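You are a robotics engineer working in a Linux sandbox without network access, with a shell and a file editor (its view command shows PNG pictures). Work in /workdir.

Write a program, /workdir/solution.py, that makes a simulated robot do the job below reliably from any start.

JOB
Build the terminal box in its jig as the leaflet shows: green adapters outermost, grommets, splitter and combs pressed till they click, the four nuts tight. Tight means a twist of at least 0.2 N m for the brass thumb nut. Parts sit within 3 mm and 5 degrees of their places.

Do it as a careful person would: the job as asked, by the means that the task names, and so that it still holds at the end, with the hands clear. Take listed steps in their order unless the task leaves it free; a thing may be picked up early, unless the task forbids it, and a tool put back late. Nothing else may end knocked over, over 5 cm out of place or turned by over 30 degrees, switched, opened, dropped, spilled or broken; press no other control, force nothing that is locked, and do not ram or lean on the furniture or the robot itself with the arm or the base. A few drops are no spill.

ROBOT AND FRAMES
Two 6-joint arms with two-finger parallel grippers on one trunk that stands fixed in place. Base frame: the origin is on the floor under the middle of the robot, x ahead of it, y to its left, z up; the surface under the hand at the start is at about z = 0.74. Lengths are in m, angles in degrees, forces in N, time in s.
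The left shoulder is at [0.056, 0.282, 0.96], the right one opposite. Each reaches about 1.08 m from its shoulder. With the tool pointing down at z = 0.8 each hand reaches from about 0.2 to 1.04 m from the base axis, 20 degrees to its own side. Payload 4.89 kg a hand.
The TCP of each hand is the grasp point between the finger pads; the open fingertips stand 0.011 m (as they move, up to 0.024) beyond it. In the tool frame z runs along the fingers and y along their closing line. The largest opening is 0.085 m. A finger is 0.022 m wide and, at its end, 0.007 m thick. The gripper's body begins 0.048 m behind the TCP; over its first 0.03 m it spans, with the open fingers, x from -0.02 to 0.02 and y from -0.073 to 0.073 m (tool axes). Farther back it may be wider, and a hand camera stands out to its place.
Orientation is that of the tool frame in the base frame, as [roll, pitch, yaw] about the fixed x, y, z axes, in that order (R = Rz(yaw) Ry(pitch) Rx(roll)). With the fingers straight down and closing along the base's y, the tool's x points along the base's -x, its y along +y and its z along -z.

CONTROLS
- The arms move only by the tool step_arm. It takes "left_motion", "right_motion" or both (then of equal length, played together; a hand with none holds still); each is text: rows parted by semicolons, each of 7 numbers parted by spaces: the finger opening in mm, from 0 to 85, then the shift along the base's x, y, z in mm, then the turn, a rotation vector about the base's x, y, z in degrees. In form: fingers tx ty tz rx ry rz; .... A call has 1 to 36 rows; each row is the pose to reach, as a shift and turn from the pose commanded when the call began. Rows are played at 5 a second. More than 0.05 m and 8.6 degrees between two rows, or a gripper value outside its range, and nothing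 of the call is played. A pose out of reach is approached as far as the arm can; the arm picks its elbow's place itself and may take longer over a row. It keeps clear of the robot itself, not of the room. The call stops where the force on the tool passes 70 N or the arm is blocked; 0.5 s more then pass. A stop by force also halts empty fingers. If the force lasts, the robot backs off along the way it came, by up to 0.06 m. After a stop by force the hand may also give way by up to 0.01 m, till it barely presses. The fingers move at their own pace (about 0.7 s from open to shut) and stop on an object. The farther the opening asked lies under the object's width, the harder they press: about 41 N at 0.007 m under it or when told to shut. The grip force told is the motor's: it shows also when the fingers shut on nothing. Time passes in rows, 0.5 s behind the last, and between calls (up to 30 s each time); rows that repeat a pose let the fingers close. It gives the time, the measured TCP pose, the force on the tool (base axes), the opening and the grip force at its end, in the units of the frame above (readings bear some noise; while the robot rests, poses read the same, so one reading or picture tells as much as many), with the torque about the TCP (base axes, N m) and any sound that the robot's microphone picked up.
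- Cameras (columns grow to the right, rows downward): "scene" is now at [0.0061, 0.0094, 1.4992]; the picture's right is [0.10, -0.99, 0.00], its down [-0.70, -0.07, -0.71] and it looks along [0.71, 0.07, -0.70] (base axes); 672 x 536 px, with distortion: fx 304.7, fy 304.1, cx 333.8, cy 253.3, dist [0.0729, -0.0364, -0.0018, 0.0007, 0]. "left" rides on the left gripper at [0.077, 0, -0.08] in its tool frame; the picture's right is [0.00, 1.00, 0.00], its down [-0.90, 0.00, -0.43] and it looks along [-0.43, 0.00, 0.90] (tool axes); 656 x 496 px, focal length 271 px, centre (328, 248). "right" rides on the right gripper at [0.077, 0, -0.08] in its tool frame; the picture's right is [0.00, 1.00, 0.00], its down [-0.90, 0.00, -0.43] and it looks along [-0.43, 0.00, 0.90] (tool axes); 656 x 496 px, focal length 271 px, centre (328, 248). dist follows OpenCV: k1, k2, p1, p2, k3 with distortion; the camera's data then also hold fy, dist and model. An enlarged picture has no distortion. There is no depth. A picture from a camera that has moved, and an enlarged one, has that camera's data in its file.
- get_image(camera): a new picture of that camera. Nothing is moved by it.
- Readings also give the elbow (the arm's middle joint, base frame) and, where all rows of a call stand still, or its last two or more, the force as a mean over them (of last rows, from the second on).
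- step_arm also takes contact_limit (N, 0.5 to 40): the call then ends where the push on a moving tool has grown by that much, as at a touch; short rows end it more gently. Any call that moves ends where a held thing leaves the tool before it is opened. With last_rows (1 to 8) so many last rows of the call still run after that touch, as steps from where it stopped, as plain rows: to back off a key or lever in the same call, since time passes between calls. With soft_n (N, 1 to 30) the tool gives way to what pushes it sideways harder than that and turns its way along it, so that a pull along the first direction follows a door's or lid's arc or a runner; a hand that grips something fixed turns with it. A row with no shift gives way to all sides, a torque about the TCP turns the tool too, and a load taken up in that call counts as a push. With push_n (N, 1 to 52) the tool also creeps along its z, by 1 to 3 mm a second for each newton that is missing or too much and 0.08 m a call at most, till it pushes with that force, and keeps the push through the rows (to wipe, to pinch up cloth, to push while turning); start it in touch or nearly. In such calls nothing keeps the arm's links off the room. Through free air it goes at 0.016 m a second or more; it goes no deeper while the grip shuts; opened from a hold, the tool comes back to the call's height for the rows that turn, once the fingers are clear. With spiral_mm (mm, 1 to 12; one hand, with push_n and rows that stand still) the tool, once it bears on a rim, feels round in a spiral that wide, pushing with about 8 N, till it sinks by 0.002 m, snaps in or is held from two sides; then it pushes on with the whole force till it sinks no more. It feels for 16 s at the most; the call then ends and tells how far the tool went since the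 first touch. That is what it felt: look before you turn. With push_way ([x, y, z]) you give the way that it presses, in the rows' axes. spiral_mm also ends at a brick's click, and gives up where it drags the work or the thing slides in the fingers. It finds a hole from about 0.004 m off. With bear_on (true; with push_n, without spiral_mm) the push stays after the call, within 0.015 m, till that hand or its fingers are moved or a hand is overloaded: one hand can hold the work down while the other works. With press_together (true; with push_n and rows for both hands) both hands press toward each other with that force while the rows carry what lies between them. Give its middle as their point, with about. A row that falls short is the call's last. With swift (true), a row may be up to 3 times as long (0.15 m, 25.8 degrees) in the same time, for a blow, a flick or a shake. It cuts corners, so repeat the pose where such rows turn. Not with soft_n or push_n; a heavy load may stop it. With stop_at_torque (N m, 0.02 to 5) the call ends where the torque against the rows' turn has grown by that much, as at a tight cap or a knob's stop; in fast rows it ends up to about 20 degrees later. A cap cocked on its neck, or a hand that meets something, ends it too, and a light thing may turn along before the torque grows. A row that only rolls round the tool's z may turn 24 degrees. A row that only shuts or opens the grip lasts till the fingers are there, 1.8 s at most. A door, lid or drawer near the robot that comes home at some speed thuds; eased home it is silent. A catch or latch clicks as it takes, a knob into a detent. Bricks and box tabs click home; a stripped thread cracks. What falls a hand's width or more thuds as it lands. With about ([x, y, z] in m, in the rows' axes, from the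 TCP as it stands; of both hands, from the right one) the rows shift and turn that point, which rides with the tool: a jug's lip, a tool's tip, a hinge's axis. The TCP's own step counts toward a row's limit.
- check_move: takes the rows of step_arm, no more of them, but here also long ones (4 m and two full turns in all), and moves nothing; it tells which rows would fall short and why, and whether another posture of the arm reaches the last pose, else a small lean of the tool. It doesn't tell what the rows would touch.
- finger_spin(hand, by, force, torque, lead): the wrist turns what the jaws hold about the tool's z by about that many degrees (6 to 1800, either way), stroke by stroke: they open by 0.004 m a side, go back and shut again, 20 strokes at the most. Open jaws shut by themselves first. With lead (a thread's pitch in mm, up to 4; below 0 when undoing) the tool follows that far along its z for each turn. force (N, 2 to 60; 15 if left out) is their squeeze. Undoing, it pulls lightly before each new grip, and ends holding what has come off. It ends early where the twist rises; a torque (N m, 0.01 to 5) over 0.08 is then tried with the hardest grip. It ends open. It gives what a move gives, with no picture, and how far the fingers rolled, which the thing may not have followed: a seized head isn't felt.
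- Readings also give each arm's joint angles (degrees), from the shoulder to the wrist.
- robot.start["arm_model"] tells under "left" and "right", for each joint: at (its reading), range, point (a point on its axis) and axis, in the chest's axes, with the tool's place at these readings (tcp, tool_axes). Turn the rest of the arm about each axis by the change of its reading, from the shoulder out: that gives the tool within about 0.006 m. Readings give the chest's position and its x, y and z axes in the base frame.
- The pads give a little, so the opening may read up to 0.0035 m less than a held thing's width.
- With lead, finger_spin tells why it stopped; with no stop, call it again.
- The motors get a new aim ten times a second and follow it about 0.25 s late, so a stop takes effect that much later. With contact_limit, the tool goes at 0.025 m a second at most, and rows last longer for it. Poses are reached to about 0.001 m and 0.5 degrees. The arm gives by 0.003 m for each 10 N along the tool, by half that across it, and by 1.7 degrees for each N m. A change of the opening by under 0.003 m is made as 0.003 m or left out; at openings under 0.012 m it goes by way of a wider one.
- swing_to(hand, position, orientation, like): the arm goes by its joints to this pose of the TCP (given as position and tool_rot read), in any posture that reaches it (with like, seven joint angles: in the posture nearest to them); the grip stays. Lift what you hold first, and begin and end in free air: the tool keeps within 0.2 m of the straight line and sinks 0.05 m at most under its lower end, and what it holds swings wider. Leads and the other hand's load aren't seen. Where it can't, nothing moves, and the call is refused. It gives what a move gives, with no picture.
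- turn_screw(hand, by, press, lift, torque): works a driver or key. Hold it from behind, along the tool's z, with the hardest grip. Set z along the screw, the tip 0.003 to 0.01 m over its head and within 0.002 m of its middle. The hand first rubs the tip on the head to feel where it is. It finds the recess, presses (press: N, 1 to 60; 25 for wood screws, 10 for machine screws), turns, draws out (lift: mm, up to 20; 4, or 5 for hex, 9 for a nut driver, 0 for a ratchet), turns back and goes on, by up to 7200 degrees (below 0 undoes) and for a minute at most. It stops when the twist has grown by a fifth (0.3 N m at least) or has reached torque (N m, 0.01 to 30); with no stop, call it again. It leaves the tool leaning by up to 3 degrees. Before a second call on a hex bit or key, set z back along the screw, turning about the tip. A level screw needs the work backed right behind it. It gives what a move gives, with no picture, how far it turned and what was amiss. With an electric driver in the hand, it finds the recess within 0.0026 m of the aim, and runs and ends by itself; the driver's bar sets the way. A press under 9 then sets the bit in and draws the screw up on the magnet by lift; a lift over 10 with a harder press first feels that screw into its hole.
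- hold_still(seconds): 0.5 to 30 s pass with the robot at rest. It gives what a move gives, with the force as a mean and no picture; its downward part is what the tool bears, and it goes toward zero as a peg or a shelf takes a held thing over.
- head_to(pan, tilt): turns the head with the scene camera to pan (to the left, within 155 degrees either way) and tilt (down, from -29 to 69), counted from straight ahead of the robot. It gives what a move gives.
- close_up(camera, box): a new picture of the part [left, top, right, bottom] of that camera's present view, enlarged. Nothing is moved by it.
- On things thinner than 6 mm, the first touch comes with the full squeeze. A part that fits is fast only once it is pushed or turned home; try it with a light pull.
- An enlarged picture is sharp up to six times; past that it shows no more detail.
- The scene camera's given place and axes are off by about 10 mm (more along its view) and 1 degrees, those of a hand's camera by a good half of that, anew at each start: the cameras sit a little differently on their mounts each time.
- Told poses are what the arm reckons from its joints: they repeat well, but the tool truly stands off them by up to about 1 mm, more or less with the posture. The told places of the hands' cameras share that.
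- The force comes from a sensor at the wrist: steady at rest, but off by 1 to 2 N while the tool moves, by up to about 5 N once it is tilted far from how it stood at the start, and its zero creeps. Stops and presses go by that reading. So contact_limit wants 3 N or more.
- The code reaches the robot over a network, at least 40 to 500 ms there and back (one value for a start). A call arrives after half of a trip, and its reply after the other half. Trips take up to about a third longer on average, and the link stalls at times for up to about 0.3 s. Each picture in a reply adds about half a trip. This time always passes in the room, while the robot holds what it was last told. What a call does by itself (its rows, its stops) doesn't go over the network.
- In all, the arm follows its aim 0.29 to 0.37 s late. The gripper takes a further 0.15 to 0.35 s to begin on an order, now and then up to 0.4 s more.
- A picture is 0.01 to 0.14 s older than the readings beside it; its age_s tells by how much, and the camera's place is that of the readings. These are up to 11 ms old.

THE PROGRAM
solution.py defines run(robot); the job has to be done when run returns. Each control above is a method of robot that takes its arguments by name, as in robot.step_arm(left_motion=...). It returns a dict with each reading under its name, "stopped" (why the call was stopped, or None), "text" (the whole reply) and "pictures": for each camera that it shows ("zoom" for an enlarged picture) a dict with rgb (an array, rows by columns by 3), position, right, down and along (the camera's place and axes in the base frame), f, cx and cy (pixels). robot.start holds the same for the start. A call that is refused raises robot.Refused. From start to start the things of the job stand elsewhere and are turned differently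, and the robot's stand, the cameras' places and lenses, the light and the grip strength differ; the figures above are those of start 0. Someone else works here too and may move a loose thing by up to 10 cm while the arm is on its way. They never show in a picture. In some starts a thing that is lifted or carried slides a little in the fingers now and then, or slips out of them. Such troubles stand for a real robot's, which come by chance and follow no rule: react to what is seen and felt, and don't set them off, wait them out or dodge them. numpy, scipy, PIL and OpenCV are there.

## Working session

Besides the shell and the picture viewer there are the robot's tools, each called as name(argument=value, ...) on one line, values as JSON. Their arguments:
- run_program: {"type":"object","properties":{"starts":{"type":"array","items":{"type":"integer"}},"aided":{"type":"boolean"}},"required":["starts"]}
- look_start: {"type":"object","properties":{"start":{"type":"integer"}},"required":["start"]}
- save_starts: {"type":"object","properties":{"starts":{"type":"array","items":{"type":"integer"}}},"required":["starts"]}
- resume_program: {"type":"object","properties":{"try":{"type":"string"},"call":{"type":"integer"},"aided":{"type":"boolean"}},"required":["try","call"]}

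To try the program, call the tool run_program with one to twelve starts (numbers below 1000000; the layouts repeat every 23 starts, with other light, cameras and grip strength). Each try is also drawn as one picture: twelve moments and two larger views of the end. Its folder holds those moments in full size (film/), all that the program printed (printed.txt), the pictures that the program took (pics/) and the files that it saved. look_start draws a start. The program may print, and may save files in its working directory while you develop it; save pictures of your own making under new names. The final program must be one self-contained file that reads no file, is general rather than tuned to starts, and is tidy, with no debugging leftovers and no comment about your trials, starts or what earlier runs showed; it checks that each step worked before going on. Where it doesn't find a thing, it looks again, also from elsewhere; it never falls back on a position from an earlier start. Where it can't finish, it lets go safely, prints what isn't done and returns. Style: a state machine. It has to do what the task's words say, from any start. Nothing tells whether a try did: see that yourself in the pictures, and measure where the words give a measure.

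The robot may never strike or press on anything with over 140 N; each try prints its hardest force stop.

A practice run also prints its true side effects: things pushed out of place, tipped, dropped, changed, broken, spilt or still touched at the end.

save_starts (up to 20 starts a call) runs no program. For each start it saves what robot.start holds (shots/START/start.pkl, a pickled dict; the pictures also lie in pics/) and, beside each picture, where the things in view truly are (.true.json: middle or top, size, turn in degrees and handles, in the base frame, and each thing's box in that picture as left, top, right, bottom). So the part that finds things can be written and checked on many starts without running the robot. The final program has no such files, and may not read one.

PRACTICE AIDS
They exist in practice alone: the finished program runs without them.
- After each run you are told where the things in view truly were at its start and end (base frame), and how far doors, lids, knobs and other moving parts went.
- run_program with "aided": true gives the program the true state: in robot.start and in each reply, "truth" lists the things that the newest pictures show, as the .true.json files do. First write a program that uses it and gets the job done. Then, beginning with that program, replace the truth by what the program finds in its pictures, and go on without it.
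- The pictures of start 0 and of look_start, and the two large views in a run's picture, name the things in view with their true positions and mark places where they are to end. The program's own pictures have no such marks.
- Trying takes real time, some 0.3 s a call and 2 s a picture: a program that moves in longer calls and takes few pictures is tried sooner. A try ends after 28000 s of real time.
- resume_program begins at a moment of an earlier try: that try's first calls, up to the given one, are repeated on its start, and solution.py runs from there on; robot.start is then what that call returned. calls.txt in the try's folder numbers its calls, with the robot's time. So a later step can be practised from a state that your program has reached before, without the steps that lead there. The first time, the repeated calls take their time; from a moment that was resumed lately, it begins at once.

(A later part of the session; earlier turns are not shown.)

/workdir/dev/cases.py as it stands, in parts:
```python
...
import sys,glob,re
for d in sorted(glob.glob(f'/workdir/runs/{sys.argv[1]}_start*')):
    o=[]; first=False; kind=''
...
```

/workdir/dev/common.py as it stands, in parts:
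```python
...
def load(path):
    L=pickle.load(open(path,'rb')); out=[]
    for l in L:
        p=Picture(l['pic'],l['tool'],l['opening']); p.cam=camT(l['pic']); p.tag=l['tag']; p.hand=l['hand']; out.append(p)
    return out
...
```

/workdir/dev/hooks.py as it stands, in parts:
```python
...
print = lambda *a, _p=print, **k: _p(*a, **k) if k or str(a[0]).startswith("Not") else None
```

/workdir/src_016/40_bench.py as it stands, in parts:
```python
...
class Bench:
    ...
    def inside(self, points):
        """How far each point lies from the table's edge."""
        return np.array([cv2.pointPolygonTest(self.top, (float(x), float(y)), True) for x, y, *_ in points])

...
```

run_program(starts=[72,73,74,75,76,78,79,80,81,82,84,85])

```text
start 72: the program ran to its end; ended at 1876 s after 629 calls; force stops 0; side effects: none; picture: runs/017_start72/film.png
truly, at the start (base frame, m): green duplex adapter middle [0.98, 0.037, 0.753], turned -154.0 degrees; blue duplex adapter middle [0.71, -0.118, 0.753], turned -83.0 degrees; blue duplex adapter middle [0.761, -0.165, 0.753], turned -55.0 degrees; green duplex adapter middle [0.644, -0.009, 0.753], turned 144.0 degrees; drying capsule middle [0.732, -0.018, 0.759], turned -94.0 degrees; white splice cassette middle [0.735, 0.525, 0.746], turned -90.0 degrees; yellow splice cassette middle [0.668, 0.374, 0.746], turned 180.0 degrees; cassette lid middle [0.968, 0.186, 0.744], turned -107.0 degrees; rim gasket middle [0.889, -0.132, 0.744], turned -90.0 degrees; housing cover middle [0.882, 0.499, 0.753], turned -86.0 degrees; cable grommet middle [0.953, 0.334, 0.749], turned 27.0 degrees; cable grommet middle [0.754, 0.347, 0.749], turned 86.0 degrees; mini splitter middle [0.701, -0.068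, 0.746], turned 5.0 degrees; splice comb middle [0.739, 0.656, 0.744], turned -16.0 degrees; splice comb middle [0.634, 0.53, 0.744], turned -96.0 degrees; brass thumb nut middle [0.628, 0.078, 0.747], turned 24.0 degrees
truly, at the end (base frame, m): rim gasket middle [0.795, 0.15, 0.786], turned -90.0 degrees; housing cover middle [0.795, 0.151, 0.803], turned 90.0 degrees; brass thumb nut middle [0.875, 0.22, 0.805], turned 27.0 degrees; brass thumb nut middle [0.875, 0.08, 0.805], turned -7.0 degrees; brass thumb nut middle [0.715, 0.081, 0.805], turned 104.0 degrees; brass thumb nut middle [0.715, 0.221, 0.805], turned 34.0 degrees; boot guide middle [0.54, -0.705, 0.754], turned -90.0 degrees

start 73: the program ran to its end; ended at 1923 s after 604 calls; force stops 0; side effects: none; picture: runs/017_start73/film.png
truly, at the start (base frame, m): green duplex adapter middle [0.8, -0.271, 0.753], turned 80.0 degrees; blue duplex adapter middle [0.632, -0.136, 0.753], turned -178.0 degrees; blue duplex adapter middle [0.648, -0.046, 0.753], turned 104.0 degrees; green duplex adapter middle [0.797, -0.176, 0.753], turned -111.0 degrees; drying capsule middle [0.691, -0.166, 0.759], turned -116.0 degrees; white splice cassette middle [0.68, 0.597, 0.746], turned 59.0 degrees; yellow splice cassette middle [0.759, 0.327, 0.746], turned -75.0 degrees; cassette lid middle [0.954, 0.123, 0.744], turned 73.0 degrees; rim gasket middle [0.954, -0.231, 0.744], turned 138.0 degrees; housing cover middle [0.902, 0.528, 0.753], turned -83.0 degrees; cable grommet middle [0.716, -0.07, 0.749], turned 24.0 degrees; cable grommet middle [0.673, 0.105, 0.749], turned 175.0 degrees; mini splitter middle [0.936, -0.012, 0.746], turned 0.0 degrees; splice comb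 middle [0.838, 0.368, 0.744], turned 8.0 degrees; splice comb middle [0.638, 0.453, 0.744], turned -123.0 degrees; brass thumb nut middle [0.623, 0.047, 0.747], turned -12.0 degrees
truly, at the end (base frame, m): rim gasket middle [0.795, 0.1, 0.786], turned 89.0 degrees; housing cover middle [0.794, 0.101, 0.803], turned 90.0 degrees; brass thumb nut middle [0.875, 0.03, 0.805], turned -36.0 degrees; brass thumb nut middle [0.715, 0.031, 0.805], turned -116.0 degrees; brass thumb nut middle [0.875, 0.17, 0.805], turned -157.0 degrees; brass thumb nut middle [0.715, 0.171, 0.805], turned -65.0 degrees; boot guide middle [0.54, -0.755, 0.754], turned -90.0 degrees

start 74: the program ran to its end; ended at 2104 s after 762 calls; force stops 0; side effects: none; picture: runs/017_start74/film.png
truly, at the start (base frame, m): green duplex adapter middle [0.664, 0.116, 0.753], turned -109.0 degrees; blue duplex adapter middle [0.697, -0.201, 0.753], turned -121.0 degrees; blue duplex adapter middle [0.86, -0.356, 0.753], turned -51.0 degrees; green duplex adapter middle [1.003, -0.029, 0.753], turned -16.0 degrees; drying capsule middle [0.804, -0.043, 0.759], turned -148.0 degrees; white splice cassette middle [0.713, 0.322, 0.746], turned -106.0 degrees; yellow splice cassette middle [0.751, 0.507, 0.746], turned 67.0 degrees; cassette lid middle [0.958, 0.151, 0.744], turned -91.0 degrees; rim gasket middle [0.873, -0.191, 0.744], turned -86.0 degrees; housing cover middle [0.951, 0.52, 0.753], turned 154.0 degrees; cable grommet middle [0.636, 0.297, 0.749], turned -131.0 degrees; cable grommet middle [0.919, 0.274, 0.749], turned 150.0 degrees; mini splitter middle [0.68, -0.057, 0.746], turned 174.0 degrees; splice comb middle [0.652, 0.448, 0.744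], turned -123.0 degrees; splice comb middle [0.642, 0.557, 0.744], turned -127.0 degrees; brass thumb nut middle [0.665, 0.062, 0.747], turned -85.0 degrees
truly, at the end (base frame, m): rim gasket middle [0.795, 0.1, 0.786], turned 90.0 degrees; housing cover middle [0.795, 0.1, 0.803], turned 90.0 degrees; brass thumb nut middle [0.715, 0.171, 0.805], turned -98.0 degrees; brass thumb nut middle [0.875, 0.03, 0.805], turned -48.0 degrees; brass thumb nut middle [0.715, 0.031, 0.805], turned -56.0 degrees; brass thumb nut middle [0.875, 0.17, 0.805], turned 140.0 degrees; boot guide middle [0.54, -0.755, 0.754], turned -90.0 degrees

start 75: the program ran to its end; ended at 1844 s after 613 calls; force stops 0; side effects: none; picture: runs/017_start75/film.png
truly, at the start (base frame, m): green duplex adapter middle [0.638, -0.231, 0.753], turned -59.0 degrees; blue duplex adapter middle [0.982, 0.005, 0.753], turned -75.0 degrees; blue duplex adapter middle [0.663, -0.302, 0.753], turned -64.0 degrees; green duplex adapter middle [0.707, -0.191, 0.753], turned -88.0 degrees; drying capsule middle [0.612, -0.073, 0.759], turned -145.0 degrees; white splice cassette middle [0.713, 0.462, 0.746], turned -100.0 degrees; yellow splice cassette middle [0.728, 0.308, 0.746], turned -86.0 degrees; cassette lid middle [0.966, 0.125, 0.744], turned -87.0 degrees; rim gasket middle [0.911, -0.161, 0.744], turned 35.0 degrees; housing cover middle [0.903, 0.354, 0.753], turned -13.0 degrees; cable grommet middle [0.665, 0.067, 0.749], turned 14.0 degrees; cable grommet middle [0.913, 0.538, 0.749], turned -99.0 degrees; mini splitter middle [0.683, -0.086, 0.746], turned -54.0 degrees; splice comb middle [0.622, 0.575, 0.744], turned -28.0 degrees; splice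 comb middle [0.656, 0.209, 0.744], turned 151.0 degrees; brass thumb nut middle [0.653, 0.365, 0.747], turned 16.0 degrees
truly, at the end (base frame, m): rim gasket middle [0.795, 0.1, 0.786], turned -91.0 degrees; housing cover middle [0.795, 0.101, 0.803], turned -90.0 degrees; brass thumb nut middle [0.875, 0.17, 0.805], turned -10.0 degrees; brass thumb nut middle [0.875, 0.03, 0.805], turned -148.0 degrees; brass thumb nut middle [0.715, 0.171, 0.805], turned 167.0 degrees; brass thumb nut middle [0.715, 0.031, 0.805], turned -129.0 degrees; boot guide middle [0.54, -0.755, 0.754], turned -90.0 degrees

start 76: the program ran to its end; ended at 1995 s after 643 calls; force stops 0; side effects: none; picture: runs/017_start76/film.png
truly, at the start (base frame, m): green duplex adapter middle [0.95, 0.07, 0.753], turned -161.0 degrees; blue duplex adapter middle [0.804, 0.005, 0.753], turned 62.0 degrees; blue duplex adapter middle [0.812, -0.182, 0.753], turned 147.0 degrees; green duplex adapter middle [0.658, -0.006, 0.753], turned -161.0 degrees; drying capsule middle [0.673, -0.162, 0.759], turned -114.0 degrees; white splice cassette middle [0.694, 0.559, 0.746], turned -94.0 degrees; yellow splice cassette middle [0.787, 0.403, 0.746], turned -82.0 degrees; cassette lid middle [0.947, 0.254, 0.744], turned -101.0 degrees; rim gasket middle [0.937, -0.107, 0.744], turned 85.0 degrees; housing cover middle [0.982, 0.566, 0.753], turned -178.0 degrees; cable grommet middle [0.72, 0.465, 0.749], turned -163.0 degrees; cable grommet middle [0.771, 0.712, 0.749], turned -32.0 degrees; mini splitter middle [0.68, -0.109, 0.746], turned 19.0 degrees; splice comb middle [0.78, 0.599, 0.744], turned 156.0 degrees; splice comb middle [0.689, 0.386, 0.744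], turned 93.0 degrees; brass thumb nut middle [0.589, 0.061, 0.747], turned 67.0 degrees
truly, at the end (base frame, m): rim gasket middle [0.795, 0.2, 0.786], turned 90.0 degrees; housing cover middle [0.795, 0.201, 0.803], turned 90.0 degrees; brass thumb nut middle [0.875, 0.27, 0.805], turned 74.0 degrees; brass thumb nut middle [0.715, 0.131, 0.805], turned -157.0 degrees; brass thumb nut middle [0.715, 0.271, 0.805], turned 23.0 degrees; brass thumb nut middle [0.875, 0.13, 0.805], turned 130.0 degrees; boot guide middle [0.54, -0.655, 0.754], turned -90.0 degrees; polishing plate middle [0.555, -0.815, 0.787], turned -78.0 degrees

start 78: the program ran to its end; ended at 1875 s after 606 calls; force stops 0; side effects: none; picture: runs/017_start78/film.png
truly, at the start (base frame, m): green duplex adapter middle [0.762, -0.212, 0.753], turned -129.0 degrees; blue duplex adapter middle [0.916, 0.059, 0.753], turned 133.0 degrees; blue duplex adapter middle [0.702, 0.035, 0.753], turned 61.0 degrees; green duplex adapter middle [0.638, 0.122, 0.753], turned 179.0 degrees; drying capsule middle [0.828, -0.028, 0.759], turned -82.0 degrees; white splice cassette middle [0.728, 0.671, 0.746], turned -6.0 degrees; yellow splice cassette middle [0.752, 0.49, 0.746], turned 91.0 degrees; cassette lid middle [0.956, 0.188, 0.744], turned -106.0 degrees; rim gasket middle [0.886, -0.197, 0.744], turned 93.0 degrees; housing cover middle [0.942, 0.569, 0.753], turned 35.0 degrees; cable grommet middle [0.97, 0.307, 0.749], turned -124.0 degrees; cable grommet middle [0.63, 0.382, 0.749], turned 59.0 degrees; mini splitter middle [0.648, 0.24, 0.746], turned -108.0 degrees; splice comb middle [0.61, 0.471, 0.744], turned 148.0 degrees; splice comb middle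 [0.679, 0.601, 0.744], turned 90.0 degrees; brass thumb nut middle [0.695, 0.391, 0.747], turned -161.0 degrees
truly, at the end (base frame, m): rim gasket middle [0.795, 0.201, 0.786], turned -90.0 degrees; housing cover middle [0.794, 0.2, 0.803], turned -90.0 degrees; brass thumb nut middle [0.715, 0.271, 0.805], turned 149.0 degrees; brass thumb nut middle [0.875, 0.13, 0.805], turned -4.0 degrees; brass thumb nut middle [0.875, 0.27, 0.805], turned -111.0 degrees; brass thumb nut middle [0.715, 0.131, 0.805], turned 67.0 degrees; boot guide middle [0.54, -0.655, 0.754], turned -90.0 degrees; polishing plate middle [0.555, -0.815, 0.787], turned -78.0 degrees

start 79: the program ran to its end; ended at 1748 s after 594 calls; force stops 0; side effects: none; picture: runs/017_start79/film.png
truly, at the start (base frame, m): green duplex adapter middle [0.676, -0.023, 0.753], turned -78.0 degrees; blue duplex adapter middle [0.797, 0.003, 0.753], turned 161.0 degrees; blue duplex adapter middle [0.71, -0.175, 0.753], turned -13.0 degrees; green duplex adapter middle [0.755, -0.238, 0.753], turned -39.0 degrees; drying capsule middle [0.612, 0.03, 0.759], turned 90.0 degrees; white splice cassette middle [0.762, 0.555, 0.746], turned -47.0 degrees; yellow splice cassette middle [0.662, 0.362, 0.746], turned -108.0 degrees; cassette lid middle [0.962, 0.073, 0.744], turned -77.0 degrees; rim gasket middle [0.895, -0.146, 0.744], turned -86.0 degrees; housing cover middle [0.951, 0.52, 0.753], turned -3.0 degrees; cable grommet middle [0.952, 0.207, 0.749], turned -153.0 degrees; cable grommet middle [0.728, 0.644, 0.749], turned -94.0 degrees; mini splitter middle [0.64, 0.091, 0.746], turned -113.0 degrees; splice comb middle [0.667, 0.453, 0.744], turned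 179.0 degrees; splice comb middle [0.766, 0.307, 0.744], turned -145.0 degrees; brass thumb nut middle [0.669, 0.214, 0.747], turned 85.0 degrees
truly, at the end (base frame, m): rim gasket middle [0.795, 0.151, 0.786], turned -90.0 degrees; housing cover middle [0.795, 0.151, 0.803], turned -90.0 degrees; brass thumb nut middle [0.715, 0.221, 0.805], turned 35.0 degrees; brass thumb nut middle [0.875, 0.22, 0.805], turned 135.0 degrees; brass thumb nut middle [0.715, 0.081, 0.805], turned 177.0 degrees; brass thumb nut middle [0.875, 0.08, 0.805], turned -148.0 degrees; boot guide middle [0.54, -0.705, 0.754], turned -90.0 degrees

start 80: the program ran to its end; ended at 2032 s after 666 calls; force stops 0; side effects: none; picture: runs/017_start80/film.png
truly, at the start (base frame, m): green duplex adapter middle [0.856, -0.254, 0.753], turned -68.0 degrees; blue duplex adapter middle [0.656, 0.038, 0.753], turned 91.0 degrees; blue duplex adapter middle [0.812, 0.048, 0.753], turned -103.0 degrees; green duplex adapter middle [0.875, -0.124, 0.753], turned -166.0 degrees; drying capsule middle [0.783, -0.112, 0.759], turned 133.0 degrees; white splice cassette middle [0.734, 0.717, 0.746], turned 19.0 degrees; yellow splice cassette middle [0.787, 0.489, 0.746], turned -92.0 degrees; cassette lid middle [1.041, 0.19, 0.744], turned 112.0 degrees; rim gasket middle [0.977, -0.028, 0.744], turned -89.0 degrees; housing cover middle [0.972, 0.545, 0.753], turned -1.0 degrees; cable grommet middle [0.671, 0.49, 0.749], turned 56.0 degrees; cable grommet middle [0.836, 0.395, 0.749], turned 104.0 degrees; mini splitter middle [0.736, -0.053, 0.746], turned -24.0 degrees; splice comb middle [0.753, 0.635, 0.744], turned -25.0 degrees; splice comb middle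 [0.691, 0.412, 0.744], turned 105.0 degrees; brass thumb nut middle [0.709, 0.339, 0.747], turned -29.0 degrees
truly, at the end (base frame, m): rim gasket middle [0.845, 0.25, 0.786], turned 90.0 degrees; housing cover middle [0.844, 0.251, 0.803], turned -90.0 degrees; brass thumb nut middle [0.765, 0.321, 0.805], turned -79.0 degrees; brass thumb nut middle [0.925, 0.18, 0.805], turned -90.0 degrees; brass thumb nut middle [0.765, 0.181, 0.805], turned 25.0 degrees; brass thumb nut middle [0.925, 0.32, 0.805], turned 76.0 degrees; boot guide middle [0.59, -0.605, 0.754], turned -90.0 degrees; polishing plate middle [0.605, -0.765, 0.787], turned -78.0 degrees

start 81: the program ran to its end; ended at 1771 s after 567 calls; force stops 0; side effects: none; picture: runs/017_start81/film.png
truly, at the start (base frame, m): green duplex adapter middle [0.674, -0.073, 0.753], turned -130.0 degrees; blue duplex adapter middle [0.665, 0.091, 0.753], turned -29.0 degrees; blue duplex adapter middle [0.674, -0.148, 0.753], turned 11.0 degrees; green duplex adapter middle [0.616, 0.019, 0.753], turned -167.0 degrees; drying capsule middle [0.635, -0.187, 0.759], turned 12.0 degrees; white splice cassette middle [0.743, 0.557, 0.746], turned -88.0 degrees; yellow splice cassette middle [0.735, 0.332, 0.746], turned -82.0 degrees; cassette lid middle [0.946, 0.103, 0.744], turned 93.0 degrees; rim gasket middle [0.874, -0.219, 0.744], turned -41.0 degrees; housing cover middle [0.935, 0.474, 0.753], turned 150.0 degrees; cable grommet middle [0.842, 0.257, 0.749], turned -115.0 degrees; cable grommet middle [0.642, 0.142, 0.749], turned -34.0 degrees; mini splitter middle [0.983, -0.012, 0.746], turned -22.0 degrees; splice comb middle [0.699, 0.432, 0.744], turned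 -78.0 degrees; splice comb middle [0.636, 0.482, 0.744], turned -125.0 degrees; brass thumb nut middle [0.903, 0.245, 0.747], turned 164.0 degrees
truly, at the end (base frame, m): rim gasket middle [0.795, 0.1, 0.786], turned 90.0 degrees; housing cover middle [0.795, 0.101, 0.803], turned 90.0 degrees; brass thumb nut middle [0.715, 0.17, 0.805], turned 111.0 degrees; brass thumb nut middle [0.875, 0.029, 0.805], turned -128.0 degrees; brass thumb nut middle [0.715, 0.03, 0.805], turned 134.0 degrees; brass thumb nut middle [0.875, 0.169, 0.805], turned 160.0 degrees; boot guide middle [0.54, -0.755, 0.754], turned -90.0 degrees

start 82: the program ran to its end; ended at 1881 s after 607 calls; force stops 0; side effects: none; picture: runs/017_start82/film.png
truly, at the start (base frame, m): green duplex adapter middle [0.653, -0.2, 0.753], turned 56.0 degrees; blue duplex adapter middle [0.782, -0.027, 0.753], turned 134.0 degrees; blue duplex adapter middle [0.71, -0.157, 0.753], turned 97.0 degrees; green duplex adapter middle [0.657, -0.294, 0.753], turned -20.0 degrees; drying capsule middle [0.659, -0.008, 0.759], turned 165.0 degrees; white splice cassette middle [0.776, 0.515, 0.746], turned -119.0 degrees; yellow splice cassette middle [0.729, 0.346, 0.746], turned -86.0 degrees; cassette lid middle [0.96, 0.22, 0.744], turned -118.0 degrees; rim gasket middle [0.864, -0.24, 0.744], turned 113.0 degrees; housing cover middle [1.007, 0.505, 0.753], turned 145.0 degrees; cable grommet middle [0.598, 0.24, 0.749], turned -106.0 degrees; cable grommet middle [0.64, 0.304, 0.749], turned 145.0 degrees; mini splitter middle [0.912, -0.076, 0.746], turned -29.0 degrees; splice comb middle [0.793, 0.375, 0.744], turned 74.0 degrees; splice comb middle [0.659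, 0.439, 0.744], turned -168.0 degrees; brass thumb nut middle [0.71, -0.013, 0.747], turned 174.0 degrees
truly, at the end (base frame, m): rim gasket middle [0.794, 0.151, 0.786], turned -90.0 degrees; housing cover middle [0.795, 0.151, 0.803], turned 90.0 degrees; brass thumb nut middle [0.715, 0.081, 0.805], turned 129.0 degrees; brass thumb nut middle [0.875, 0.22, 0.805], turned 129.0 degrees; brass thumb nut middle [0.715, 0.221, 0.805], turned -145.0 degrees; brass thumb nut middle [0.875, 0.08, 0.805], turned 74.0 degrees; boot guide middle [0.54, -0.705, 0.754], turned -90.0 degrees

start 84: the program ran to its end; ended at 1898 s after 624 calls; force stops 0; side effects: none; picture: runs/017_start84/film.png
truly, at the start (base frame, m): green duplex adapter middle [0.803, -0.141, 0.753], turned 62.0 degrees; blue duplex adapter middle [0.624, 0.184, 0.753], turned -18.0 degrees; blue duplex adapter middle [0.725, 0.041, 0.753], turned -40.0 degrees; green duplex adapter middle [0.694, -0.266, 0.753], turned -169.0 degrees; drying capsule middle [0.852, -0.076, 0.759], turned 140.0 degrees; white splice cassette middle [0.721, 0.667, 0.746], turned -170.0 degrees; yellow splice cassette middle [0.735, 0.391, 0.746], turned 78.0 degrees; cassette lid middle [0.963, 0.129, 0.744], turned -95.0 degrees; rim gasket middle [1.005, -0.163, 0.744], turned 140.0 degrees; housing cover middle [0.897, 0.425, 0.753], turned 1.0 degrees; cable grommet middle [0.94, 0.286, 0.749], turned -10.0 degrees; cable grommet middle [0.643, 0.425, 0.749], turned -89.0 degrees; mini splitter middle [0.69, -0.143, 0.746], turned 8.0 degrees; splice comb middle [0.85, 0.574, 0.744], turned -82.0 degrees; splice comb middle [0.717, 0.482, 0.744], turned -3.0 degrees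; brass thumb nut middle [0.631, 0.48, 0.747], turned -77.0 degrees
truly, at the end (base frame, m): rim gasket middle [0.795, 0.2, 0.786], turned 90.0 degrees; housing cover middle [0.795, 0.2, 0.803], turned -90.0 degrees; brass thumb nut middle [0.875, 0.27, 0.805], turned -127.0 degrees; brass thumb nut middle [0.715, 0.271, 0.805], turned 78.0 degrees; brass thumb nut middle [0.715, 0.131, 0.805], turned 159.0 degrees; brass thumb nut middle [0.875, 0.13, 0.805], turned 153.0 degrees; boot guide middle [0.54, -0.655, 0.754], turned -90.0 degrees; polishing plate middle [0.555, -0.815, 0.787], turned -78.0 degrees

start 85: the program ran to its end; ended at 1761 s after 609 calls; force stops 1, the hardest at 70 N; side effects: none; picture: runs/017_start85/film.png
truly, at the start (base frame, m): green duplex adapter middle [0.807, -0.012, 0.753], turned -165.0 degrees; blue duplex adapter middle [0.738, -0.014, 0.753], turned 105.0 degrees; blue duplex adapter middle [0.658, -0.073, 0.753], turned 15.0 degrees; green duplex adapter middle [0.781, -0.126, 0.753], turned -52.0 degrees; drying capsule middle [0.59, 0.039, 0.759], turned -79.0 degrees; white splice cassette middle [0.652, 0.655, 0.746], turned -21.0 degrees; yellow splice cassette middle [0.73, 0.405, 0.746], turned -99.0 degrees; cassette lid middle [0.943, 0.222, 0.744], turned -97.0 degrees; rim gasket middle [0.986, -0.117, 0.744], turned -92.0 degrees; housing cover middle [0.885, 0.49, 0.753], turned -90.0 degrees; cable grommet middle [0.761, 0.568, 0.749], turned -31.0 degrees; cable grommet middle [0.664, 0.546, 0.749], turned -77.0 degrees; mini splitter middle [0.814, -0.29, 0.746], turned -159.0 degrees; splice comb middle [0.639, 0.229, 0.744], turned 78.0 degrees; splice comb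 middle [0.629, 0.442, 0.744], turned 43.0 degrees; brass thumb nut middle [0.864, 0.344, 0.747], turned 103.0 degrees
truly, at the end (base frame, m): rim gasket middle [0.795, 0.2, 0.786], turned -90.0 degrees; housing cover middle [0.795, 0.201, 0.803], turned 90.0 degrees; brass thumb nut middle [0.875, 0.129, 0.805], turned -3.0 degrees; brass thumb nut middle [0.875, 0.269, 0.805], turned -127.0 degrees; brass thumb nut middle [0.715, 0.13, 0.805], turned 63.0 degrees; brass thumb nut middle [0.715, 0.27, 0.805], turned 115.0 degrees; boot guide middle [0.54, -0.655, 0.754], turned -90.0 degrees; polishing plate middle [0.555, -0.815, 0.787], turned -78.0 degrees
```

```bash
cd /workdir && python3 dev/sum.py -t 017 | cut -c1-250
```

```text
== 017_start72
[142] grommet l  A178(77) p58 STA !![85]has slipped!! RET[87] A91(73) p83 STA A39(60) p69 STA A76(80) p85 h71 sh1.2 sh1.5 P<snap> = 81 z0.8
[318] splitter l  A73(62) p78 !![272]has slipped!! RET[274] A98(65) p74 STA A61(69) p84 h71 sh0.9 sh0.8 P<snap> = 66 z-2.2 tilt5
   T 747! T 721! T 727! T 721! T 8! T 20! T 0! T 0! LEA[627]
   +17 plain
== 017_start73
[264] splitter l  SEA[216] A150(64)* p72 STA A110(76) p81 h69 sh1.6 sh0.4 P P<snap> = 66 z-2.8 tilt3
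[409] lid l  A308(93) p93 !![370]has slipped!! RET[372] A304(93) p93 STA A307(93) p88 h83 sh0.0 = 94 z0.4
[544] nut l  A133(86) p85 !![515]has slipped!! RET[517] A122(84) p84 h85 sh6.3 1040 400 = 7 z2.1
   T 745! T 724! T 750! T 719! T 19! T 7! T 0! T 20! LEA[602]
   +16 plain
== 017_start74
[206] blue adap r  A179(85) p78 !![152]has slipped!! RET[154] LOC[158] new1 F[167]{0.69 propped [122 -27 9] tilt 89 gap 2.4} A177(69)* p67 STA A145(77) p84 h81 sh0.5 = 83 z0.3
[293] green ada l  A181(86) p39 STA A99(63) p04 !![269]isn't where!! RET[270] A107(64) p80 h78 sh0.1 = 86 z0.3
[671] nut l  A91(77) p83 !![617]has slipped!! RET[619] A48(73) A66(78) p74 STA A106(80) p77 h78 sh6.6 1040 400 = 67 z1.7
[728] nut l  A51(71) p75 STA A98(78) p83 !![698]has slipped!! RET[700] A99(79) p84 h79 sh6.1 1060 380 = 84 z2.2
   T 748! T 728! T 754! T 723! T 20! T 0! T 1! T 20! LEA[760]
   +15 plain
== 017_start75
[431] lid l  A212(76) p88 STA<thud> !![392]has slipped!! RET[394] A319(86) p90 STA A285(91) p80 h82 sh0.1 = 92 z0.6
   T 747! T 727! T 727! T 721! T 0! T 0! T 0! T 28! LEA[611]
   +18 plain
== 017_start76
[439] lid l  A273(90) p80 !![386]has slipped!! RET[388] LOC[393] new1 F[401]{0.81 propped [-16 8 44] tilt 3 gap -3.7} A436(82)* p72 STA A261(89) p83 h77 sh-0.0 = 89 z0.9
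[476] gasket r  A730(65) p64 !![451]has slipped!! RET[453] A757(66) p65 h70 sh-0.7 = 75 z1.2
   T 765! T 723! T 724! T 738! T 20! T 0! T 20! T 0! LEA[641]
   +17 plain
== 017_start78
   T 735! T 720! T 725! T 735! T 17! T 17! T 0! T 0! LEA[604]
   +19 plain
== 017_start79
   T 748! T 711! T 728! T 723! T 1! T 0! T 14! T 0! LEA[592]
   +19 plain
== 017_start80
[81] grommet l  A86(66) p01 !![24]isn't where!! RET[25] A56(58) p55 STA A79(71) p85 STA A126(85) p83 h70 sh0.7 sh1.2 P<snap> = 75 z0.6
[462] lid l  A204(73) p88 STA !![410]has slipped!! RET[412] LOC[416] new2 F[424]{0.78 propped [119 107 30] tilt 26 gap -1.3} A598(83)* p77 STA A286(91) p83 h80 sh-0.1 = 92 z0.7
   T 764! T 723! T 799! T 713! T 0! T 1! T 20! T 0! LEA[664]
   +17 plain
== 017_start81
[153] blue adap l  A78(57) p04 !![127]isn't where!! RET[128] A80(58) p73 h76 sh16.3 h77 SPIRAL sh0.9 = 78 z0.8
[256] splitter l  SEA[213] A99(69) p68 STA A66(66) p73 h64 sh1.3 sh0.5 P<snap> = 73 z-2.8 tilt3
   T 770! T 699! T 725! T 724! T 221! T 20! T 0! T 0! T 25! LEA[565]
   +17 plain
== 017_start82
[288] splitter l  SEA[240] A73(68) p69 STA A135(74)* p77 h67 sh1.3 sh1.1 P P<snap> = 66 z-2.5 tilt4
   T 749! T 724! T 755! T 723! T 9! T 1! T 0! T 1! LEA[605]
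   +18 plain
== 017_start84
   T 761! T 744! T 745! T 735! T 0! T 0! T 0! T 0! LEA[622]
   +19 plain
== 017_start85
[157] blue adap l  A158(78) p76 !![137]has slipped!! RET[139] LOC[143] new2 F[151]{0.72 propped [ 66 -15 28] tilt 0 gap 0.0} = 82 z1.1
[374] comb l  A175(87) p80<thud> !![343]has slipped!! RET[345] A167(84) p81 h79 sh-0.4 sh2.3 P P<snap> = 9 z0.5
[408] lid l  A296(92) p82 !![384]has slipped!! RET[386] A277(90) p84 h80 sh0.1 = 91 z0.1
[459] cover l  A934(82) p02 !![435]isn't where!! RET[436] A939(82) p77 h76 sh0.5 = 81 z0.8
[498] nut l  A85(78) p80 !![470]has slipped!! RET[472] A92(77) p83 h82 sh5.3 1050 390 = 78 z1.6
   T 765! T 724! T 731! T 714! T 20! T 16! T 9! T 21! LEA[607]
   +14 plain
```

```bash
cd /workdir && ls runs/017_start85 && cat runs/017_start85/printed.txt | head; grep -n "hardest" runs/017_start85/trace.txt | head -2 | cut -c1-300
```

```text
calls.txt
film
film.png
log.pkl
pics
printed.txt
solution.py
trace.txt
55:[99]     step_arm ['push_n'] z 65.9 F [-0.3, 0.4, 1.7] op 0.0 heard: snap stops so far: 1, the hardest at 70 N stopped in row 4 (left hand): the force on the tool passed its limit at 70 N (the readings are from after the stop)
77:[137]     step_arm [] z 73.7 F [-0.6, -0.7, 0.1] op 16.8 stops so far: 1, the hardest at 70 N stopped in row 11 (left hand): the held thing left the tool
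```

```bash
cd /workdir && for s in 59 61 63 70; do grep -n "CHECK splitter" -A2 runs/016_start$s/trace.txt | tail -3 | cut -c1-120; done; ls runs/016_start63/pics | tail -5; ls runs/016_start63/film; cat dev/showm.py | head -30; python3 - <<'EOF'
import json,glob
f=sorted(glob.glob('/workdir/shots/0/pics/*.true.json'))[0]
d=json.load(open(f))
for t in (d if isinstance(d,list) else d.get('things',d)):
    if 'splitter' in str(t): print(t)
EOF
```

```text
252:[443] CHECK splitter left t=1070
253-[446]      fit_seated [ 0.7 -0.2 -2.5  0.1  3.6  0.1] ev 23 sup 0.67 199
254-[447]     plan left final [832.98 302.98] -> [833.19 179.96] tilt 0 roll 61->-7 w 60.0 op 72.0 cpu 0.0
287:[528] CHECK splitter left t=1416
288-[531]      fit_seated [ 0.7  0.  -2.7  0.1  3.3 -0.1] ev 18 sup 0.67 198
289-[532]     plan left final [647.77 189.37] -> [832.74 229.76] tilt 0 roll -82->-4 w 60.0 op 72.0 cpu 0.0
219:[377] CHECK splitter left t=958
220-[380]      fit_seated [ 0.5 -0.  -3.   0.1  2.9  0.1] ev 88 sup 0.69 239
221-[381]     plan left final [771.73 -79.8 ] -> [833.27 129.82] tilt 0 roll 141->-11 w 60.0 op 72.0 cpu 0.0
322:[560] CHECK splitter left t=1250
323-[563]      fit_seated [ 0.3  0.  -2.4 -0.1  4.9  0. ] ev 78 sup 0.64 240
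324-[564]     plan left final [657.97 105.21] -> [832.66 129.49] tilt 0 roll 103->-11 w 60.0 op 72.0 cpu 0.0
418_zoom.png
430_zoom.json
430_zoom.png
431_left.json
431_left.png
00_0s.png
01_31s.png
02_90s.png
03_140s.png
04_174s.png
05_230s.png
06_285s.png
07_359s.png
08_450s.png
09_637s.png
10_792s.png
11_970s.png
# showm.py s0.5 c3 [raw] RUN:n ... : pictures from several runs, with the last fit's points drawn
exec(open('/workdir/dev/common.py').read())
ims=[]; sc=0.5; cols=4; raw=False; gam=0.75; cache={}
for a in sys.argv[1:]:
    if a=='raw': raw=True; continue
    if a=='fit': raw=False; continue
    if ':' not in a:
        if a[0]=='s': sc=float(a[1:])
        elif a[0]=='c': cols=int(a[1:])
        elif a[0]=='g': gam=float(a[1:])
        else: RUN=a
        continue
    s,ns=a.split(':'); d=f'/workdir/runs/{RUN}_start{s}'
    if d not in cache:
        D=pickle.load(open(d+'/log.pkl','rb'))
        files=[f for f in sorted(glob.glob(d+'/pics/*.png'),key=lambda f:int(f.split('/')[-1].split('_')[0])) if not f.split('/')[-1].startswith('000_')]
        cache[d]=D,dict(zip([e['n'] for e in D['log'] if 'pic' in e],files))
    D,F=cache[d]
    for n in ns.split(','):
        n=min(F,key=lambda k:abs(k-int(n))); im=cv2.resize(cv2.imread(F[n]),None,fx=sc,fy=sc,interpolation=cv2.INTER_AREA)
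        im=(255*(im/255.)**gam).astype(np.uint8)
        fits=[x for x in D['notes'] if 'pts' in x and any(k==n for k,_ in x['pts'])]
        if fits and not raw:
            last=[x for x in fits if x['n']==fits[-1]['n']]; b=max(last,key=lambda x:x['support'])
            for k,pts in b['pts']:
                if k==n:
                    for u,v in (pts+0.5)*sc-0.5: cv2.circle(im,(int(u*16),int(v*16)),9,(255,0,255),-1,cv2.LINE_AA,4)
        cv2.putText(im,f'{s}:{n}',(4,16),0,0.5,(0,0,255),2); ims.append(im)
mont(ims,cols)
{'name': 'mini splitter', 'centre': [0.631, 0.101, 0.746], 'size': [0.06, 0.012, 0.021], 'yaw': -160.0, 'tilt': 90, 'foot_top_z': [0.74, 0.752], 'box': [165, 131, 211, 187]}
```

```bash
cd /workdir && python3 dev/showm.py 016 s0.6 c4 raw 59:446 61:531 63:380 70:563 fit 59:446 61:531 63:380 70:563; ls pics start0 start0/pics | head -40
```

```text
pics:

start0:
pics

start0/pics:
000_left.json
000_left.png
000_right.json
000_right.png
000_scene.json
000_scene.png
```

View /workdir/v/a.png

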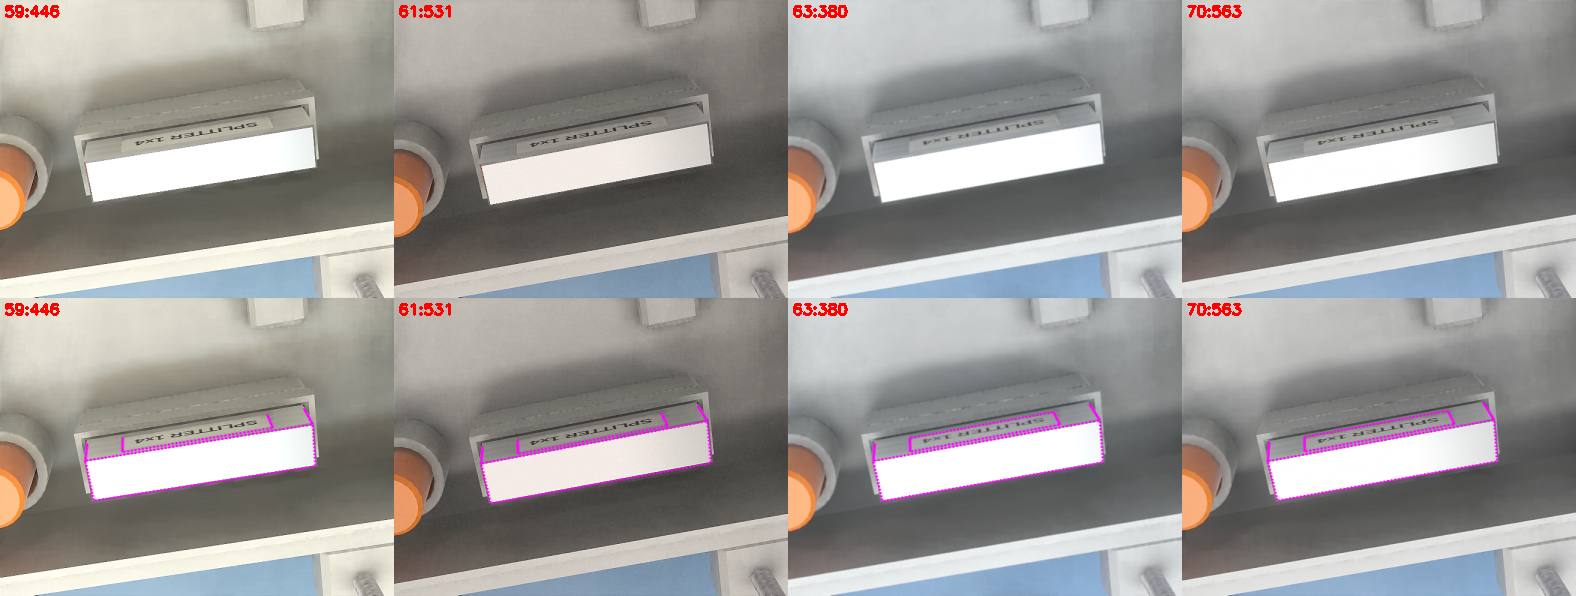

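```bash
cd /workdir && python3 - <<'EOF'
import pickle,glob,collections,re
for d in sorted(glob.glob('runs/017_*')):
    L=pickle.load(open(d+'/log.pkl','rb'))['log']
    h=collections.Counter(); tq=[]
    for e in L:
        r=e['reply']
        if r.get('heard'): h[str(r['heard'])+'@'+[w for w in e['where'] if w in('press','pick','stage','insert','thread','tighten','check','drag','recover','aim')+('x',)][-1:].__repr__()]+=1
        if e['call']=='finger_spin' and 'torque' in e['args']:
            tq.append(re.findall(r'([\d.]+) N m',str(r['stopped']))[:1])
    print(d[-2:],dict(h),[t[0] if t else '-' for t in tq[-4:]])
print(L[-4]['reply']['stopped'], [e['reply']['stopped'] for e in L if e['call']=='finger_spin'][-1])
EOF
```

```text
72 {"snap@['press']": 5} ['-', '-', '-', '-']
73 {"snap@['press']": 5} ['-', '-', '-', '-']
74 {"snap@['press']": 5} ['-', '-', '-', '-']
75 {"snap@['press']": 5, 'thud@[]': 1} ['-', '-', '-', '-']
76 {"snap@['press']": 5} ['-', '-', '-', '-']
78 {"snap@['press']": 5} ['-', '-', '-', '-']
79 {"snap@['insert']": 1, "snap@['press']": 4} ['-', '-', '-', '-']
80 {"snap@['press']": 5} ['-', '-', '-', '-']
81 {"snap@['press']": 5} ['-', '-', '-', '-']
82 {"snap@['press']": 5} ['-', '-', '-', '-']
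84 {"snap@['press']": 5} ['-', '-', '-', '-']
85 {"snap@['press']": 5, 'thud@[]': 1} ['-', '-', '-', '-']
the twist at the wrist rose to the torque asked for the twist at the wrist rose to the torque asked for
```

View /workdir/runs/017_start85/film.png

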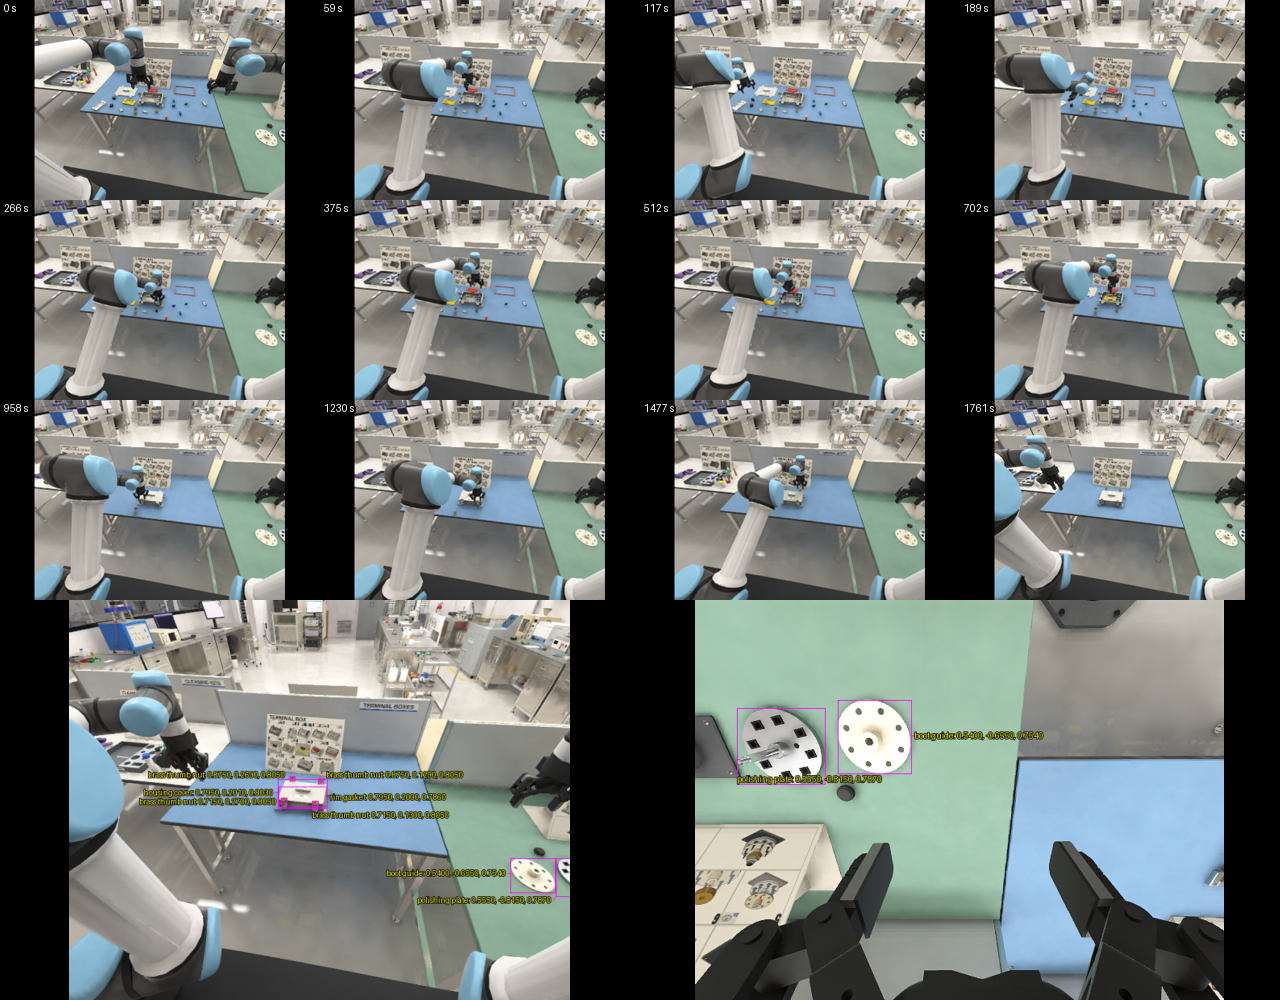

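```bash
cd /workdir && ls runs/017_start85/film; python3 - <<'EOF'
import cv2,glob
im=cv2.imread('runs/017_start85/film.png'); print(im.shape)
a=cv2.resize(im[820:1000,1080:1230],None,fx=4,fy=4,interpolation=cv2.INTER_CUBIC)
f=sorted(glob.glob('runs/017_start85/film/*.png'))[-1]; b=cv2.imread(f); print(f,b.shape)
import numpy as np
h,w=b.shape[:2]
b=cv2.resize(b[int(h*.25):int(h*.7),int(w*.15):int(w*.8)],None,fx=2.5,fy=2.5,interpolation=cv2.INTER_CUBIC)
H=max(a.shape[0],b.shape[0]); out=np.zeros((H,a.shape[1]+b.shape[1],3),np.uint8); out[:a.shape[0],:a.shape[1]]=a; out[:b.shape[0],a.shape[1]:]=b
cv2.imwrite('v/a.png',out)
EOF
```

```text
00_0s.png
01_59s.png
02_117s.png
03_189s.png
04_266s.png
05_375s.png
06_512s.png
07_702s.png
08_958s.png
09_1230s.png
10_1477s.png
11_1761s.png
(1000, 1280, 3)
runs/017_start85/film/11_1761s.png (400, 640, 3)
```

View /workdir/v/a.png

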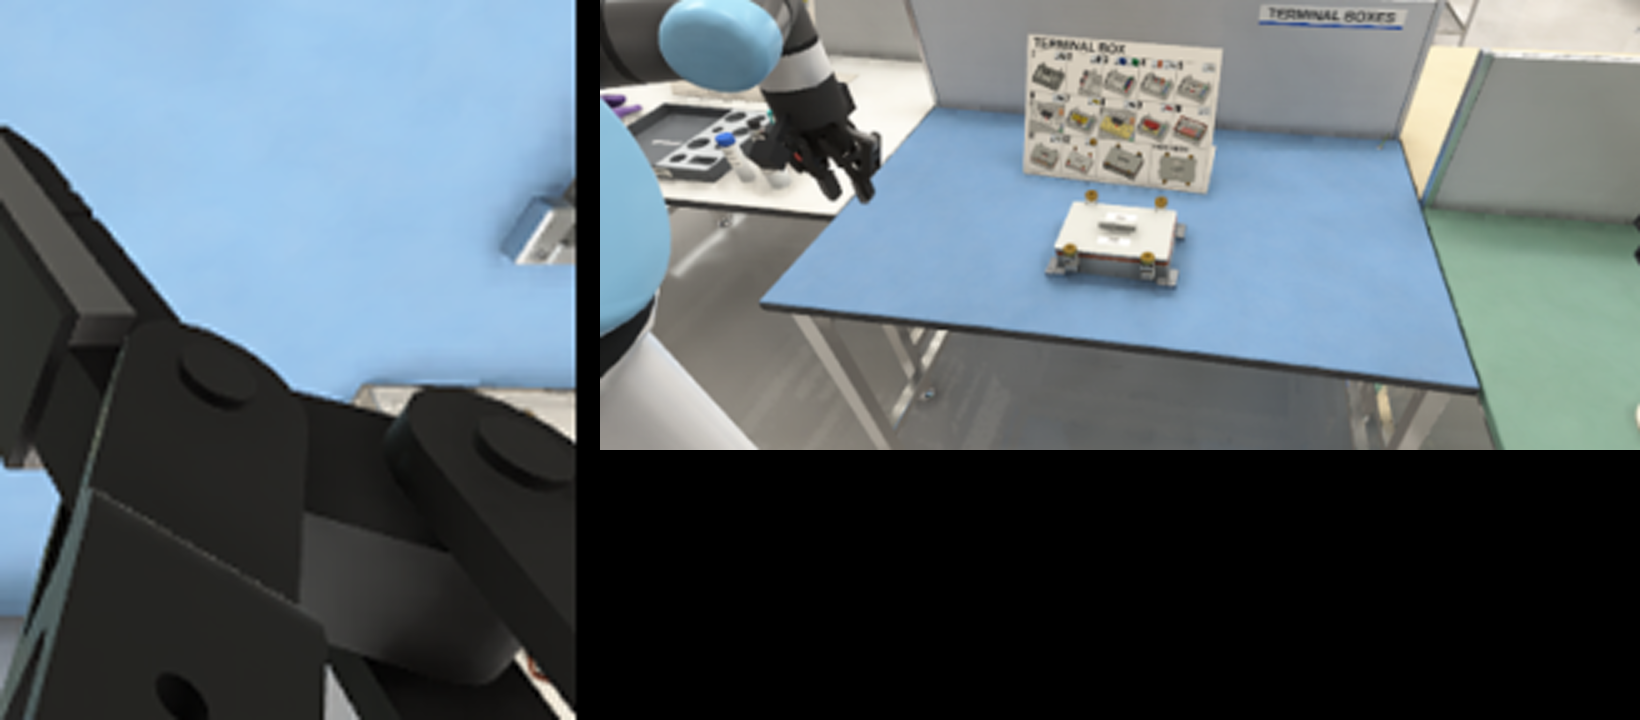

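```bash
cd /workdir && cat > dev/inside.py <<'EOF'
# inside.py RUN : the close-up of the housing taken when the gasket was checked, for each start (works on final builds too)
import sys,glob,re,cv2,numpy as np,pickle,os
ims=[]
for d in sorted(glob.glob(f'/workdir/runs/{sys.argv[1]}_start*')):
    files=sorted([f for f in glob.glob(d+'/pics/*.png') if not os.path.basename(f).startswith('000_')],key=lambda f:int(os.path.basename(f).split('_')[0]))
    L=pickle.load(open(d+'/log.pkl','rb'))['log']
    F=dict(zip([e['n'] for e in L if 'pic' in e],files))
    n=[int(l[1:l.index(']')]) for l in open(d+'/trace.txt') if 'CHECK gasket' in l][-1]
    k=min(k for k in F if k>n)
    im=cv2.resize(cv2.imread(F[k]),None,fx=0.62,fy=0.62,interpolation=cv2.INTER_AREA)
    cv2.putText(im,d.split('start')[-1],(4,20),0,0.7,(0,0,255),2); ims.append(im)
while len(ims)%4: ims.append(np.zeros_like(ims[0]))
cv2.imwrite('/workdir/v/a.png',np.vstack([np.hstack(ims[i:i+4]) for i in range(0,len(ims),4)]))
EOF
python3 dev/inside.py 017
```

```text
(no output)
```

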